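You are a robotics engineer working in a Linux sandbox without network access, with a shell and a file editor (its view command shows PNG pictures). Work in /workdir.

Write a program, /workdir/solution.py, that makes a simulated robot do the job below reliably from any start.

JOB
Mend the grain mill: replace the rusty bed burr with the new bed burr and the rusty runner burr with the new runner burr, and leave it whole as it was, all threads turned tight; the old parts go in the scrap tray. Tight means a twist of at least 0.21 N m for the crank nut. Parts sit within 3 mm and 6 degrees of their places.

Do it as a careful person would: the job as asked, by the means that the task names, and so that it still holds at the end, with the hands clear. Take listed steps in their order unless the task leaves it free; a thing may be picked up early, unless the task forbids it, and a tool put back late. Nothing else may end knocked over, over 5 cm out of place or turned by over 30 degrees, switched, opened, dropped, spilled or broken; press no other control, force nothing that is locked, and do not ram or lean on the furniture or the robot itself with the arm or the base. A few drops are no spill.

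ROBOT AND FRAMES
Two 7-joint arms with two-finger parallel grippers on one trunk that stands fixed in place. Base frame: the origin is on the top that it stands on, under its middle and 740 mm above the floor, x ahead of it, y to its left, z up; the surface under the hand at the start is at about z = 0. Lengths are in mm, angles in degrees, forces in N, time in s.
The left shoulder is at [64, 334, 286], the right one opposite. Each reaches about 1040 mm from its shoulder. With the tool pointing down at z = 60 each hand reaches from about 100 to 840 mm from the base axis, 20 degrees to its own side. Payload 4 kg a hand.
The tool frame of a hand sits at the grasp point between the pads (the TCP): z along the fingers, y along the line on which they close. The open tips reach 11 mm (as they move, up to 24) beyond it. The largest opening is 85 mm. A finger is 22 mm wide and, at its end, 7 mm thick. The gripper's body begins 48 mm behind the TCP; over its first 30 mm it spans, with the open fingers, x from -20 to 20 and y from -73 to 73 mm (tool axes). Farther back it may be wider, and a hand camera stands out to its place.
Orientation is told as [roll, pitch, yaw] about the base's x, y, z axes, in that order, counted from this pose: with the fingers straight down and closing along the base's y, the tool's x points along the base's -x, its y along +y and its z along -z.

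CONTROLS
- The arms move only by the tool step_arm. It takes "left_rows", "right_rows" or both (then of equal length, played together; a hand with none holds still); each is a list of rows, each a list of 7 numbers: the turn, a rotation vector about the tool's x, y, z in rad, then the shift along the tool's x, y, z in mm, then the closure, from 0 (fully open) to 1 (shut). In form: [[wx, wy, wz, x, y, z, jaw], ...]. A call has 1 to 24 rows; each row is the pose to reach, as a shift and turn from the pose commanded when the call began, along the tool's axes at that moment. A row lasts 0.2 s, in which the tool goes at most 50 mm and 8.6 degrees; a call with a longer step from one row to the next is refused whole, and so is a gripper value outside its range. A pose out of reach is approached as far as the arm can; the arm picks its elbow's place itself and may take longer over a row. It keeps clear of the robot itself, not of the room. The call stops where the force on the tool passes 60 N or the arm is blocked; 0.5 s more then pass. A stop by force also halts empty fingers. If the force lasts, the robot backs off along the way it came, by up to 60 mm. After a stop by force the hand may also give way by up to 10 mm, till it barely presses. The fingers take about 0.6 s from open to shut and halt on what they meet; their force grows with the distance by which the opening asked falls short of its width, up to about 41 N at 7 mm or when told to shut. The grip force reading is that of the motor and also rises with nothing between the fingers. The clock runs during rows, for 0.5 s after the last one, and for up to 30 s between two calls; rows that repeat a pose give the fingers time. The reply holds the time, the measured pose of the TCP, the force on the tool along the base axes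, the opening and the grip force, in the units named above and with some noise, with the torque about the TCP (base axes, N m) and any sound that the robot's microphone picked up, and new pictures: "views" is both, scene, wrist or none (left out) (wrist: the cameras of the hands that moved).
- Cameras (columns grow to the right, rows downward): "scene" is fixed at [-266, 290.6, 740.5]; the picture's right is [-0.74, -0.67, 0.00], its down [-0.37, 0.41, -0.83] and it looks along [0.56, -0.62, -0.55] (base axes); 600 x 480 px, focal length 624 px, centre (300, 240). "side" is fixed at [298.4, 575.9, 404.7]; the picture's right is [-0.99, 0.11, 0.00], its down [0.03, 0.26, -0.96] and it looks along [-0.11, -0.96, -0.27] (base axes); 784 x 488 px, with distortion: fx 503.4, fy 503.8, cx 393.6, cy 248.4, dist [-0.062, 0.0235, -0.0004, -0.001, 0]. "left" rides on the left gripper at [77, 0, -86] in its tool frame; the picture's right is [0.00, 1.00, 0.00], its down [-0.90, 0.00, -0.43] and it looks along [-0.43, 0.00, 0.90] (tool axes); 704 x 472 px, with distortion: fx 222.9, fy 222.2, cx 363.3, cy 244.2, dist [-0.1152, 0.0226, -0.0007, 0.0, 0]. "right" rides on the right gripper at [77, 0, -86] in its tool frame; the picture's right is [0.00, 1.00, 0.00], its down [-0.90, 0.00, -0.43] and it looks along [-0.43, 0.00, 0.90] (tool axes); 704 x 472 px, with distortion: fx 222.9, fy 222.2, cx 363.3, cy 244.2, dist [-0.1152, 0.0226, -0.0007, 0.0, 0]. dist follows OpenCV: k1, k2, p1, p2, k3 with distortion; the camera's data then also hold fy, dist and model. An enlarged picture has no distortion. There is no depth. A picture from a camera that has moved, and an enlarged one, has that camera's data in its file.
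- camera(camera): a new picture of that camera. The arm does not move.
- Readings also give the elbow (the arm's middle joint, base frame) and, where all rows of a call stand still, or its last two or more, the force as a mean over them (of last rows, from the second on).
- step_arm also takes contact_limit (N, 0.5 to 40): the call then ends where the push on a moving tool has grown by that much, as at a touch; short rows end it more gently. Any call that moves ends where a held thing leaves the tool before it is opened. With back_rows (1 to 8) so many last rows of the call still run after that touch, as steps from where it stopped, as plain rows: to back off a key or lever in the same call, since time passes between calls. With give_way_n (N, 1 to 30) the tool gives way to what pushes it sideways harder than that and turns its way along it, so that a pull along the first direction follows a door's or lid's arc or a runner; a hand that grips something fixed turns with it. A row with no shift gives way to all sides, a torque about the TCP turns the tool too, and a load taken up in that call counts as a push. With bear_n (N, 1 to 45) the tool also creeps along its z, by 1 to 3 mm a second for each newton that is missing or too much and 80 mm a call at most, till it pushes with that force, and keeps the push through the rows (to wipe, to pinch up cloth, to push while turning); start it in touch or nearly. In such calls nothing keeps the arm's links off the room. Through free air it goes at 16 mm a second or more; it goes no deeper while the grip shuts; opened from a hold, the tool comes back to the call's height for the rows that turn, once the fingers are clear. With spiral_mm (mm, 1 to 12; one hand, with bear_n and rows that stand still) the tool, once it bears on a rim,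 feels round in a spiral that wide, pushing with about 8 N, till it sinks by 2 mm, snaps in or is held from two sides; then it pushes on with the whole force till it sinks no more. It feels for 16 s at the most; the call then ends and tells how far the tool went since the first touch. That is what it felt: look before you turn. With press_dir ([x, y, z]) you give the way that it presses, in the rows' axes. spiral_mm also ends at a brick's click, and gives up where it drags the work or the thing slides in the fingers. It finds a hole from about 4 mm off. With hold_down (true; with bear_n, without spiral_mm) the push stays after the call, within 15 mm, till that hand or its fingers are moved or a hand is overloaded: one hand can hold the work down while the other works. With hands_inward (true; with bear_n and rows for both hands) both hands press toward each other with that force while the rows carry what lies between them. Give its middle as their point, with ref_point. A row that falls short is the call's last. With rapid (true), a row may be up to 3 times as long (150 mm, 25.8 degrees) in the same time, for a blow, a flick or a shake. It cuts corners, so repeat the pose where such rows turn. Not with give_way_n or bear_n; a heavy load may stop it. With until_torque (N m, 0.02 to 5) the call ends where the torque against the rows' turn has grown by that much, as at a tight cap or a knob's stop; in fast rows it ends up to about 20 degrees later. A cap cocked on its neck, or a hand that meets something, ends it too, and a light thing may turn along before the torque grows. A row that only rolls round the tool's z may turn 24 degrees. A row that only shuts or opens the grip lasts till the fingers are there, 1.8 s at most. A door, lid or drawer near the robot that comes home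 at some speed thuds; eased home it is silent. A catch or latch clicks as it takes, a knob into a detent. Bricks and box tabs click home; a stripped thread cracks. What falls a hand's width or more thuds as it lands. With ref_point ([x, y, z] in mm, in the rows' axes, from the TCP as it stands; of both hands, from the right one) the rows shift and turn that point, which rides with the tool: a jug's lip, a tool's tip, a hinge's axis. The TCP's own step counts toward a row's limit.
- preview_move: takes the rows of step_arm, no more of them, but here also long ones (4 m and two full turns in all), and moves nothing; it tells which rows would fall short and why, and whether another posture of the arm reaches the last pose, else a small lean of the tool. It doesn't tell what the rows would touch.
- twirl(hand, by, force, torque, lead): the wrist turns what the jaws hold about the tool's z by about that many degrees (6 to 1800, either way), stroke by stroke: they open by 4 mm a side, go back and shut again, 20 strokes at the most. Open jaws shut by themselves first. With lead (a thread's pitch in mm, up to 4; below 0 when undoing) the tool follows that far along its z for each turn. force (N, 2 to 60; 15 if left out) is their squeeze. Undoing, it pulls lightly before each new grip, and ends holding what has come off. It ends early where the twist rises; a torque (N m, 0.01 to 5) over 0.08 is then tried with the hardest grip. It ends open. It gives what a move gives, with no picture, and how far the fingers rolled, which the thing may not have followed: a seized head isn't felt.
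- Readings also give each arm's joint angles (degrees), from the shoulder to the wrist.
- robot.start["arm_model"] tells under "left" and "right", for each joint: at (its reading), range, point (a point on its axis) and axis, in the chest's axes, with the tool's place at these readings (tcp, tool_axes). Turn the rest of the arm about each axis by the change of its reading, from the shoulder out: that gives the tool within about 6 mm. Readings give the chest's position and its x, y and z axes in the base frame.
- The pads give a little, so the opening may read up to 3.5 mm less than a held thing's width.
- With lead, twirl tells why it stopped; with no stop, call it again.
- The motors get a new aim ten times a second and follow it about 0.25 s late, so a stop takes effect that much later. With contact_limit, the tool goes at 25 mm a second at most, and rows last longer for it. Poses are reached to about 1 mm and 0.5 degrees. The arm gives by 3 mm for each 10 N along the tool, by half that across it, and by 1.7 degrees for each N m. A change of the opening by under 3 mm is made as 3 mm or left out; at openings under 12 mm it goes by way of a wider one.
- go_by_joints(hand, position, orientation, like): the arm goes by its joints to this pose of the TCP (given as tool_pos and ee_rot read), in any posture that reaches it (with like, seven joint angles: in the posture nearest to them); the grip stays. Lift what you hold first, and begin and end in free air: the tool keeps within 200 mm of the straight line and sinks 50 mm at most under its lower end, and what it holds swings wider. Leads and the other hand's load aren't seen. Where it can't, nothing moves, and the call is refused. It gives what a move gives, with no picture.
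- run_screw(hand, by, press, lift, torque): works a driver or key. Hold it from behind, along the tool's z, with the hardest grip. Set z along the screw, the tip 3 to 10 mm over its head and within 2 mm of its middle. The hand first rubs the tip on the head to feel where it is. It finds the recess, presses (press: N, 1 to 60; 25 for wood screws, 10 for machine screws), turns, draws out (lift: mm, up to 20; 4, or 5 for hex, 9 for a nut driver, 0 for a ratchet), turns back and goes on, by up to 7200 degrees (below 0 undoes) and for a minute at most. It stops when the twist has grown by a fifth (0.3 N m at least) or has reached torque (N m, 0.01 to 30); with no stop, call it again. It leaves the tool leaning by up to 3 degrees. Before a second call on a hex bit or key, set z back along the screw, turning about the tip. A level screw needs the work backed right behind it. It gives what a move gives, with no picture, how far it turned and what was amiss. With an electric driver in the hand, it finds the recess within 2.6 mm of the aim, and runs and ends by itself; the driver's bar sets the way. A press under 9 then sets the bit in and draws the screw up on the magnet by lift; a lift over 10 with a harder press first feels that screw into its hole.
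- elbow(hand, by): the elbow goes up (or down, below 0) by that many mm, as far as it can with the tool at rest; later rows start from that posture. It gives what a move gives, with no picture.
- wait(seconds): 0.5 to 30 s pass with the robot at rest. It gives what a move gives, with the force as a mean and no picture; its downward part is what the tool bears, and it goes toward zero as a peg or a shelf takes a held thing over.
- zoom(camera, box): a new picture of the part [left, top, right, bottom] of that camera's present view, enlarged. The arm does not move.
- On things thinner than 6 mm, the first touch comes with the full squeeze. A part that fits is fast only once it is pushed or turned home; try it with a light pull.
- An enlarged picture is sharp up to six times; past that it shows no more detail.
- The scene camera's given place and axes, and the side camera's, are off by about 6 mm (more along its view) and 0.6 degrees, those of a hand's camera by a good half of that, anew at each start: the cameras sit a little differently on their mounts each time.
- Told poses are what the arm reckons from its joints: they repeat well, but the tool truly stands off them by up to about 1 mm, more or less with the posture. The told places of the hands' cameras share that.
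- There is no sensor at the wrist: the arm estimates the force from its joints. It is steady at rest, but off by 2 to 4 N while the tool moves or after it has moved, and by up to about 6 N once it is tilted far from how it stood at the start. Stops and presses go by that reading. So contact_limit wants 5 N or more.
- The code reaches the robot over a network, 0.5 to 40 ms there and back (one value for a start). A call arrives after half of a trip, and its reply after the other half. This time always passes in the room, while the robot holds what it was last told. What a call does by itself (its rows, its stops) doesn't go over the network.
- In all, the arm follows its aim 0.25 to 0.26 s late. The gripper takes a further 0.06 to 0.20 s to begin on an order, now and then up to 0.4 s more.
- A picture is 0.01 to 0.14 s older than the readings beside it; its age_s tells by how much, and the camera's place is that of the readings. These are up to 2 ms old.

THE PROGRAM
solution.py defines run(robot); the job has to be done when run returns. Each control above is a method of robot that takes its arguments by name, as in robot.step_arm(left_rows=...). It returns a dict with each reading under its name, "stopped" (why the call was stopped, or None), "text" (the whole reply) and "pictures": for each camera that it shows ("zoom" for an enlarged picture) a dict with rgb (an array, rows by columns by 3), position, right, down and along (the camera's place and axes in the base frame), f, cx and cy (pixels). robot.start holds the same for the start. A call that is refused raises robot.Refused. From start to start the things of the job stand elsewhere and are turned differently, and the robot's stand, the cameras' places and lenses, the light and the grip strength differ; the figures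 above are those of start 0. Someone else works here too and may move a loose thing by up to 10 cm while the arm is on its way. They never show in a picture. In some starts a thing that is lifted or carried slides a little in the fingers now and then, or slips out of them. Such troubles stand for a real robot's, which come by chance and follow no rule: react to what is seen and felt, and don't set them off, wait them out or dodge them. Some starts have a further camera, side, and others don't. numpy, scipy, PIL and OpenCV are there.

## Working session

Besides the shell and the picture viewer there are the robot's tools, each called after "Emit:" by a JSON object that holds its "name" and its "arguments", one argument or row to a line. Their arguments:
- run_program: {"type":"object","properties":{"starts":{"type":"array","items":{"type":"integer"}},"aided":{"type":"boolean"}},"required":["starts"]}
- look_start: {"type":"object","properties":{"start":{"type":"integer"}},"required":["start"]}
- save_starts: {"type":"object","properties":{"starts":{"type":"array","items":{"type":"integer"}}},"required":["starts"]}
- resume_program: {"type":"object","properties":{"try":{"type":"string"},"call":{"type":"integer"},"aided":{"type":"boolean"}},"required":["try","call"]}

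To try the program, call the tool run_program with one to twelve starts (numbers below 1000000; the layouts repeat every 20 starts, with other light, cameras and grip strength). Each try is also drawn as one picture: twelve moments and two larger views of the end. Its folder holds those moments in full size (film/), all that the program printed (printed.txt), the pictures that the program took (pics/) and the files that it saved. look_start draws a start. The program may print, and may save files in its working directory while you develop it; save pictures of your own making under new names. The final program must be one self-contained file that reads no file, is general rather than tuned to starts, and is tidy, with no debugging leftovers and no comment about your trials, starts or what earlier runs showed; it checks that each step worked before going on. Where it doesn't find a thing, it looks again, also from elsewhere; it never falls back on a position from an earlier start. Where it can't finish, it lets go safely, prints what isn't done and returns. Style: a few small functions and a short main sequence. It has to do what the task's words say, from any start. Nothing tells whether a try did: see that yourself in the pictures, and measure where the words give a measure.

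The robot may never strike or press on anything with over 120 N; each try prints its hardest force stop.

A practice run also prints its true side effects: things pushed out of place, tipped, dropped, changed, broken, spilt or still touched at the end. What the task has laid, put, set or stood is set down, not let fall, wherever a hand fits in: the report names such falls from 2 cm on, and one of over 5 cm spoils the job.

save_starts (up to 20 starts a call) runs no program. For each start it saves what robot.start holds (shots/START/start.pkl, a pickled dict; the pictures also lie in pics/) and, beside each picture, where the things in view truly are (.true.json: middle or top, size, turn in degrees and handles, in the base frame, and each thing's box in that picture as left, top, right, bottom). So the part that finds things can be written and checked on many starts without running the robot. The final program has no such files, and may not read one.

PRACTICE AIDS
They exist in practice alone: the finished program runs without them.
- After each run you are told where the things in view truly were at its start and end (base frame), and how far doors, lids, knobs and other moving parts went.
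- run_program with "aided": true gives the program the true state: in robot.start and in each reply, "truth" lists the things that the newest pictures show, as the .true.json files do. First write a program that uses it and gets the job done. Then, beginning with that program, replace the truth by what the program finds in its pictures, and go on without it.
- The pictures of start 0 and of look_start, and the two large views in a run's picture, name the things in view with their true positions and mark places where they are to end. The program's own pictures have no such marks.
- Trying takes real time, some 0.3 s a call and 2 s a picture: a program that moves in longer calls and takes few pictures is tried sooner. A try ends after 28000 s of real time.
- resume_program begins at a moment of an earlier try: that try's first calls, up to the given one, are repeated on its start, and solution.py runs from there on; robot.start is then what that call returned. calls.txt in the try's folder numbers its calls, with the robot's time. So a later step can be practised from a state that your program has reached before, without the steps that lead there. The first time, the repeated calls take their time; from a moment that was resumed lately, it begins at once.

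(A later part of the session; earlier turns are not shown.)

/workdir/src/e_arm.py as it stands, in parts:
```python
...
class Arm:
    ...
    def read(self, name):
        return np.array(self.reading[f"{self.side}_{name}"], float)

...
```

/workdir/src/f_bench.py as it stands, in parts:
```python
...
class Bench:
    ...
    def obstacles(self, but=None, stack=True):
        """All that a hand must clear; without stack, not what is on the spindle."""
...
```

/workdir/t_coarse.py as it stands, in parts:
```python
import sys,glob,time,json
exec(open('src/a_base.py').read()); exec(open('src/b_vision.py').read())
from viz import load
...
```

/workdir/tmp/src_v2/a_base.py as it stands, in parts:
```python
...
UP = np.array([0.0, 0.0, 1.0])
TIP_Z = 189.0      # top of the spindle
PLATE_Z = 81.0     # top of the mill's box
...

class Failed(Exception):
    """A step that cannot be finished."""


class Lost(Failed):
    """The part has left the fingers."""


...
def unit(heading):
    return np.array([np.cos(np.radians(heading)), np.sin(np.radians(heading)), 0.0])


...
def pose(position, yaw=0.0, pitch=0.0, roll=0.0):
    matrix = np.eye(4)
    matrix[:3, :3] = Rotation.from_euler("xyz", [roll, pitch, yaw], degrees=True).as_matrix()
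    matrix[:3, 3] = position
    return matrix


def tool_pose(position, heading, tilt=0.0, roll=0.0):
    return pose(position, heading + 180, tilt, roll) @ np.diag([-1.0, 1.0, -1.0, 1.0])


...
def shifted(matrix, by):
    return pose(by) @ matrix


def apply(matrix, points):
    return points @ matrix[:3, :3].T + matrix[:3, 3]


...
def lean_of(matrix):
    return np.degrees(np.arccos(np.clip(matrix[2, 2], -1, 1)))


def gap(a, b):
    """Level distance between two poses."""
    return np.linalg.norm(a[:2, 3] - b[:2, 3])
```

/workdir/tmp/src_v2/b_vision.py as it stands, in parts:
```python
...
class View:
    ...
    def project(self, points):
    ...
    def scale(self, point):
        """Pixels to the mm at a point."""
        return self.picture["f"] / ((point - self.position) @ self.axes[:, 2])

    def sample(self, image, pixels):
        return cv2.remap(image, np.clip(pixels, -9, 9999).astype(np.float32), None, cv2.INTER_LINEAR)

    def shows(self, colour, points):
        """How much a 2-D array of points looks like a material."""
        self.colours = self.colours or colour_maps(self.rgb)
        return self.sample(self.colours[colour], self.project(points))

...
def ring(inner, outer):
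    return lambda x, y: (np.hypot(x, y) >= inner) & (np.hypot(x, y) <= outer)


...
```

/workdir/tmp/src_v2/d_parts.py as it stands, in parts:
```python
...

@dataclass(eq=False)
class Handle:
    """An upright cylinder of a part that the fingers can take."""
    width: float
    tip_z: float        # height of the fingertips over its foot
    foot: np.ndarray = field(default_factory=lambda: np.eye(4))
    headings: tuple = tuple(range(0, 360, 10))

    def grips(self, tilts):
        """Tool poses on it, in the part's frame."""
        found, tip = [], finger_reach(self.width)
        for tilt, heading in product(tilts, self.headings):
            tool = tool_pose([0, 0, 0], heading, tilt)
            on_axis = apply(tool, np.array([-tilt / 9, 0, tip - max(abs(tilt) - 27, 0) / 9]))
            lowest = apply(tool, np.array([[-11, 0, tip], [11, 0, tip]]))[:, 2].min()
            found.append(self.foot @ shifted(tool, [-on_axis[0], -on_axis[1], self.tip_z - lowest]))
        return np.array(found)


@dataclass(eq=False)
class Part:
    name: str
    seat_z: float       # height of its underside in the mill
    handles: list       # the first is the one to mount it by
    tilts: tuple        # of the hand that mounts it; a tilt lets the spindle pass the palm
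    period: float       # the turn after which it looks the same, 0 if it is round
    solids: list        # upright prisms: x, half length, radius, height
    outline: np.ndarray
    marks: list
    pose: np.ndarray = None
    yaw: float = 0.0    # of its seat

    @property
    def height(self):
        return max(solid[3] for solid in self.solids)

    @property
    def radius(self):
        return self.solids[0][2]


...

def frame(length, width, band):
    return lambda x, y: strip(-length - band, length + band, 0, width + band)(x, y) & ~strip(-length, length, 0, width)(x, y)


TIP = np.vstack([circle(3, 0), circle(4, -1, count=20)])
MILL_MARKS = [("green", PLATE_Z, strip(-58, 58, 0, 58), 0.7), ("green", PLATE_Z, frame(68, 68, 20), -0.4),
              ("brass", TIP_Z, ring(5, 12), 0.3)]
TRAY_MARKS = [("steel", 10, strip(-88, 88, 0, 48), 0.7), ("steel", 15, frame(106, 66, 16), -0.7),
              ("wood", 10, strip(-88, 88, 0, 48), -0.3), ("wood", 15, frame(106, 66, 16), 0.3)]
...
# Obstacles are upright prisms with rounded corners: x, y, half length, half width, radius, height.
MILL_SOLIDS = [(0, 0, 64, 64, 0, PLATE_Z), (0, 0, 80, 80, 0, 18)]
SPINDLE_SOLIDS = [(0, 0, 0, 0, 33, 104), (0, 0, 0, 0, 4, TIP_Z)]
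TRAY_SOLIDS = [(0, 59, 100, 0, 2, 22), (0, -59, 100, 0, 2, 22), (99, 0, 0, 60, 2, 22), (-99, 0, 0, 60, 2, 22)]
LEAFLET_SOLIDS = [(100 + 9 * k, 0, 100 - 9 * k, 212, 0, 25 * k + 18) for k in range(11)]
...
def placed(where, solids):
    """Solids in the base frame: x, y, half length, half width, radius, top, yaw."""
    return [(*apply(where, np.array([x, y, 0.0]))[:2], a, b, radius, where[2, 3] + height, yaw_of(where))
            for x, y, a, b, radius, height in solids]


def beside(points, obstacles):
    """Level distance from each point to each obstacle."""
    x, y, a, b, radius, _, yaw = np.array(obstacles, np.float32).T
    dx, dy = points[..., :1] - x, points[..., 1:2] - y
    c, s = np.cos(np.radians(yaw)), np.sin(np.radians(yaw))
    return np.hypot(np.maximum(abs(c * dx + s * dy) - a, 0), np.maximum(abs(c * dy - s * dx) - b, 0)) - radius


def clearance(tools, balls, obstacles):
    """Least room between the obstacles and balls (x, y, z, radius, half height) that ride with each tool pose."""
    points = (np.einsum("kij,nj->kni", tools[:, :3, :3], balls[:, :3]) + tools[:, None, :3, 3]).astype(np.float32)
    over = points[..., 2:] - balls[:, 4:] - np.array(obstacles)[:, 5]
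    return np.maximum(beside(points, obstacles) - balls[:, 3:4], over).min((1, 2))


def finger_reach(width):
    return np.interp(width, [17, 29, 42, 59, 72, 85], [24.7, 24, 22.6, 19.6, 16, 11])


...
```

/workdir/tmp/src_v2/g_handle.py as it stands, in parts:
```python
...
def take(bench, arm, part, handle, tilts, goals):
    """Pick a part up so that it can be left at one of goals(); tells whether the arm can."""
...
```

View /workdir/tmp/m.png

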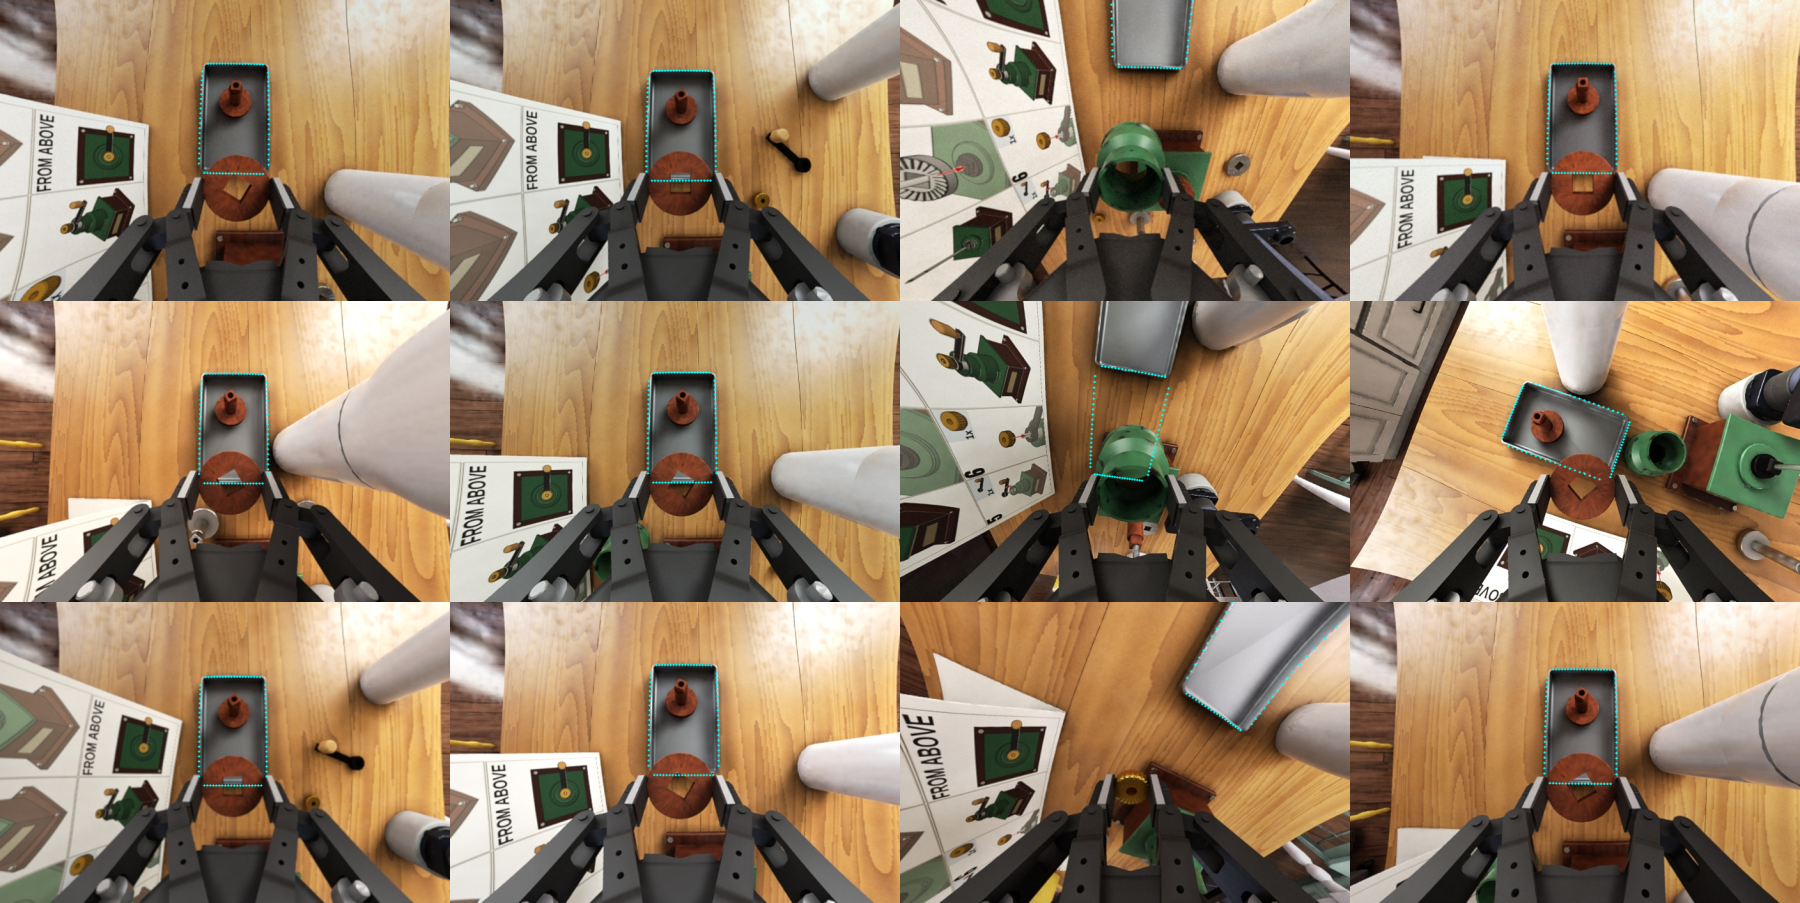

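```bash
cd /workdir && python3 - <<'EOF'
import re
def sub(f,a,b,n=1):
    s=open(f).read(); assert s.count(a)>=1,(f,a); open(f,'w').write(s.replace(a,b) if n==0 else s.replace(a,b,n))
sub('src/a_base.py','''class Failed(Exception):
    """A step that cannot be finished."""


class Lost(Failed):
    """The part has left the fingers."""
''','''class Failed(Exception):
    """A step went wrong; it may work when it is started anew."""
''')
sub('src/a_base.py','''def gap(a, b):''','''def likeness(tools, tool):
    """1 for the same pose, and little once it is 50 mm or 25 degrees away."""
    cosine = (np.einsum("...ij,ij->...", tools[..., :3, :3], tool[:3, :3]) - 1) / 2
    return np.exp(-((tools - tool)[..., :3, 3] ** 2).sum(-1) / 35 ** 2 - 20 * (1 - cosine))


def gap(a, b):''')
EOF
cat > src/c_fit.py <<'EOF'
# ---------------------------------------------------------------- fitting outlines
# An outline has a row for each point on an edge: the point, the edge's direction and the normals
# of the two faces that meet there. The point shows if one of those is turned to the camera.

def circle(radius, z, face=1, side=0, count=40):
    out = np.array([unit(a) for a in np.arange(count) * 360 / count])
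    return np.hstack([out * radius + z * UP, np.cross(UP, out), np.tile(face * UP, (count, 1)), side * out])


def line(start, end, face=1, count=10):
    way = np.subtract(end, start)
    return np.array([[*(start + way * k), *(way / np.linalg.norm(way)), *(face * UP), 0, 0, 0]
                     for k in np.linspace(0.08, 0.92, count)])


def box(length, width, z, face=1, count=10):
    corners = np.array([[1, 1, 1], [-1, 1, 1], [-1, -1, 1], [1, -1, 1]]) * [length / 2, width / 2, z]
    return np.vstack([line(corners[i - 1], corners[i], face, count) for i in range(4)])


def carried(poses, points):
    """The points as each of the poses places them."""
    return points @ poses[:, :3, :3].transpose(0, 2, 1) + poses[:, None, :3, 3]


def edge_meter(view, outline, near, blur):
    """A function that tells how well the outline lies on the picture's edges, for many poses near a point."""
    sigma = max(blur * view.scale(near), 0.8)
    image = cv2.GaussianBlur(np.log(view.rgb.astype(np.float32) + 25), (0, 0), sigma)
    gx, gy = (cv2.Sobel(image, -1, *d, scale=sigma / 8) for d in ((1, 0), (0, 1)))
    tensor = np.dstack([(gx * gx).sum(2), (gx * gy).sum(2), (gy * gy).sum(2)])
    points, ways, *normals = np.split(outline, 4, axis=1)

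    def meter(poses):
        eyes = np.einsum("kij,ki->kj", poses[:, :3, :3], view.position - poses[:, :3, 3])
        shown = np.any([eyes @ normal.T > (points * normal).sum(1) for normal in normals], 0)
        pixels = view.project(carried(poses, points))
        way = view.project(carried(poses, points + ways)) - pixels
        tx, ty = (way / (np.linalg.norm(way, axis=2, keepdims=True) + 1e-9)).transpose(2, 0, 1)
        xx, xy, yy = view.sample(tensor, pixels).transpose(2, 0, 1)
        across = np.sqrt(np.maximum(ty * ty * xx - 2 * tx * ty * xy + tx * tx * yy, 0))
        along = np.sqrt(np.maximum(tx * tx * xx + 2 * tx * ty * xy + ty * ty * yy, 0))
        return (shown * np.maximum(across - along, 0) / (across + 0.08)).sum(1) / np.maximum(shown.sum(1), 1)
    return lambda poses: np.concatenate([meter(some) for some in np.array_split(poses, len(poses) // 1000 + 1)])


def varied(poses, changes, pivot=np.zeros(3)):
    """Poses shifted (first three columns) and turned (last three) about a point of their own frame."""
    changes = np.array(changes, float)
    result = np.broadcast_to(poses, (len(changes), 4, 4)).copy()
    middles = carried(result, pivot)[:, 0] + changes[:, :3]
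    result[:, :3, :3] = Rotation.from_rotvec(np.radians(changes[:, 3:])).as_matrix() @ result[:, :3, :3]
    result[:, :3, 3] = middles - result[:, :3, :3] @ pivot
    return result


def fit(view, outline, guess, span=10.0, turn=0.0):
    """Slide an outline over the picture, within span and turn of the guess: its score and pose."""
    rough = max(span / 12, 0.3)
    for blur, reach, swing in ((rough, span, turn), (0.4, 1.5 * rough, turn), (0.18, 0.5, min(turn, 3)),
                               (0.18, 0.12, min(turn, 0.6))):
        steps = np.linspace(-reach, reach, 25 if reach == span else 9)
        yaws = np.linspace(-swing, swing, 31 if swing > 3 else 9 if swing else 1)
        poses = varied(guess, [[x, y, 0, 0, 0, yaw] for x in steps for y in steps for yaw in yaws])
        scores = edge_meter(view, outline, guess[:3, 3], blur)(poses)
        guess = poses[scores.argmax()]
    return float(scores.max()), guess


def fit_freely(views, part, point):
    """Fit a part that lies near a point in any attitude to several pictures: its score and pose."""
    random, count = np.random.default_rng(0), 16000
    poses = np.tile(np.eye(4), (count, 1, 1))
    poses[:, :3, :3] = Rotation.from_quat(random.normal(size=(count, 4))).as_matrix()
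    poses[::3] = [pose([0, 0, 0], yaw) for yaw in random.uniform(0, 360, len(poses[::3]))]
    poses[:, :3, 3] = point + random.normal(size=(count, 3)) * [10, 10, 14] - poses[:, :3, :3] @ part.middle
    for blur, keep, brood in ((3, 200, 1), (3, 100, 30), (2, 40, 60), (1.4, 15, 120), (1, 8, 200), (0.6, 4, 300),
                              (0.4, 2, 400), (0.3, 1, 400)):
        changes = random.normal(size=(len(poses), brood, 6)) * blur * np.repeat([1.2, 3], 3)
        changes *= random.uniform(size=(1, brood, 1)) * (np.arange(brood) > 0)[:, None]
        poses = varied(np.repeat(poses, brood, 0), changes.reshape(-1, 6), part.middle)
        edges = np.mean([edge_meter(view, part.outline, point, blur)(poses) for view in views], 0)
        colour = np.mean([view.shows(part.colour, carried(poses, part.core)).mean(1) for view in views], 0)
        scores = (edges * (0.2 + 0.8 * colour)).reshape(-1, brood)
        best = np.argsort(-scores.max(1))[:keep]
        poses = poses.reshape(-1, brood, 4, 4)[best, scores[best].argmax(1)]
    return float(scores.max()), poses[0]
EOF
python3 - <<'EOF'
s=open('/workdir/src/d_parts.py').read()
a=s.index('@dataclass(eq=False)\nclass Handle'); b=s.index('def frame(length')
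new='''@dataclass(eq=False)
class Handle:
    """A cylinder of a part that the fingers can take."""
    width: float
    tip_z: float        # height of the fingertips over its foot
    foot: np.ndarray = field(default_factory=lambda: np.eye(4))
    headings: tuple = tuple(range(0, 360, 10))
    tilts: tuple = tuple(range(-117, 118, 9))

    def grips(self, **choice):
        """Tool poses on it, in the part's frame, for all or the chosen headings and tilts."""
        found, tip = [], finger_reach(self.width)
        for tilt in choice.get("tilts", self.tilts):
            tool = tool_pose([0, 0, 0], 0, tilt)
            on_axis = apply(tool, np.array([-np.clip(tilt / 9, -7, 7), 0, tip - max(abs(tilt) - 27, 0) / 9]))
            lowest = apply(tool, np.array([[-11, 0, tip], [11, 0, tip]]))[:, 2].min()
            found.append(shifted(tool, [-on_axis[0], -on_axis[1], self.tip_z - lowest]))
        turns = np.array([self.foot @ pose([0, 0, 0], heading) for heading in choice.get("headings", self.headings)])
        return (turns[:, None] @ found).reshape(-1, 4, 4)


@dataclass(eq=False)
class Part:
    name: str
    colour: str
    seat_z: float       # height of its underside in the mill
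    handles: list       # the first is the one to mount it by
    tilts: tuple        # of the hand that mounts it; a tilt lets the spindle pass the palm
    period: float       # the turn after which it looks the same, 0 if it is round
    solids: list        # upright prisms: x, half length, radius, height
    outline: np.ndarray
    pose: np.ndarray = None
    missing: bool = False   # then pose is only where it was last believed to be
    yaw: float = 0.0        # of its seat

    @property
    def height(self):
        return max(solid[3] for solid in self.solids)

    @property
    def radius(self):
        return self.solids[0][2]

    @property
    def core(self):
        """Points inside it."""
        return np.array([[x + a * np.cos(k), 0, height * (k % 3 + 1) / 4] + 0.7 * radius * unit(15 * k)
                         for x, a, radius, height in self.solids[:2] for k in range(24)])

    @property
    def middle(self):
        return self.core.mean(0)

    def underside(self, where):
        return apply(where, self.outline[:, :3])[:, 2].min()

    def lose(self, where, how):
        self.pose, self.missing = where, True
        raise Failed(f"the {self.name} {how}")


def both_ways(width, tip_z, height):
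    return [Handle(width, tip_z), Handle(width, tip_z, pose(height * UP, pitch=180))]


def bed_burr(name, colour):
    outline = np.vstack([circle(28.8, 12, 1, 1), circle(29, 0, -1, 1), box(18.5, 18.5, 12), box(18.5, 18.5, 0, -1)])
    return Part(name, colour, 92, both_ways(58, 1.2, 12), (27,), 90, [(0, 0, 29, 12)], outline)


def runner_burr(name, colour):
    outline = np.vstack([circle(28.6, 12, 1, 1), circle(29, 0, -1, 1, 20), circle(10, 58, 1, 1, 20), box(14, 14, 68),
                         circle(4.4, 68, count=20), circle(4.4, 0, -1, count=10)])
    return Part(name, colour, 104, [Handle(20, 31)], (38, 20, 0), 90, [(0, 0, 29, 12), (0, 0, 10, 68)], outline)


def mill_hopper():
    outline = np.vstack([circle(28.5, 77, 1, 1), circle(25.7, 77), circle(39, 0, -1, 1)])
    return Part("hopper", "green", PLATE_Z, [Handle(57, 58)], (0,), 0, [(0, 0, 39, 77)], outline)


def mill_crank():
    faces = [[circle(15, z, face, face < 0), box(14.5, 14.5, z, face)] for z, face in ((12, 1), (0, -1))]
    bar = [line([18, 8 * side, z], [70, 6.5 * side, z], face) for side in (-1, 1) for z, face in ((7, 1), (0, -1))]
    handles = [Handle(30, 2, headings=(-10, 0, 10), tilts=(0, 14, 28)),
               Handle(30, 2, headings=(165, 180, 195), tilts=(0, -14, -28)), Handle(22, 14, pose([85, 0, 0]))]
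    solids = [(0, 0, 15, 12), (45, 33, 8, 8), (85, 0, 11, 40)]
    return Part("crank", "black", 162, handles, (0,), 360, solids, np.vstack([*faces[0], *faces[1], *bar]))


def crank_nut():
    outline = np.vstack([circle(4.3, 15), circle(14.3, 15, 1, 1), circle(4.3, 0, -1), circle(14.3, 0, -1, 1)])
    return Part("crank nut", "brass", 174, both_ways(29, 3.5, 15), (0,), 0, [(0, 0, 14.5, 15)], outline)


'''
s=s[:a]+new+s[b:]
s=s.replace('''TIP = np.vstack([circle(3, 0), circle(4, -1, count=20)])
''','''TIP = np.vstack([circle(3, 0), circle(4, -1, count=20)])
TRAY_RIM = box(199, 119, 22, count=20)
DISC_MARKS = [("steel", 12, ring(15, 27), 1), ("steel", 4, ring(34, 44), -1)]
''')
s=s.replace('''MILL_SOLIDS = [(0, 0, 64, 64, 0, PLATE_Z), (0, 0, 80, 80, 0, 18)]
SPINDLE_SOLIDS = [(0, 0, 0, 0, 33, 104), (0, 0, 0, 0, 4, TIP_Z)]
''','''MILL_SOLIDS = [(0, 0, 80, 80, 0, 18), (0, 0, 64, 64, 0, PLATE_Z), (0, 0, 0, 0, 33, 92), (0, 0, 0, 0, 13, 104),
               (0, 0, 0, 0, 4, TIP_Z)]
''')
s=s.replace('''    points = (np.einsum("kij,nj->kni", tools[:, :3, :3], balls[:, :3]) + tools[:, None, :3, 3]).astype(np.float32)
''','''    points = carried(tools, balls[:, :3]).astype(np.float32)
''')
s=s.replace('''def beside(points''','''def bounds(part):
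    """A part as obstacles."""
    if lean_of(part.pose) < 10:
        return placed(part.pose, [(x, 0, a, 0, radius, height) for x, a, radius, height in part.solids])
    points = apply(part.pose, part.outline[:, :3])
    middle, radius = cv2.minEnclosingCircle(points[:, :2].astype(np.float32))
    return [(*middle, 0, 0, radius, points[:, 2].max(), 0)]


def beside(points''')
open('/workdir/src/d_parts.py','w').write(s)
EOF
ls runs/012_start117/s*.pkl | wc -l; ls runs/012_start117/pics/*zoom.png | wc -l; sed -n 1,12p runs/012_start117/calls.txt
```

```text
48
47
1 8.5 s go_by_joints
2 15.5 s go_by_joints
3 15.5 s camera
4 21.9 s step_arm
5 21.9 s camera
6 21.9 s zoom
7 25.3 s step_arm
8 25.3 s camera
9 25.4 s zoom
10 28.7 s step_arm
11 28.7 s camera
12 28.7 s zoom
```

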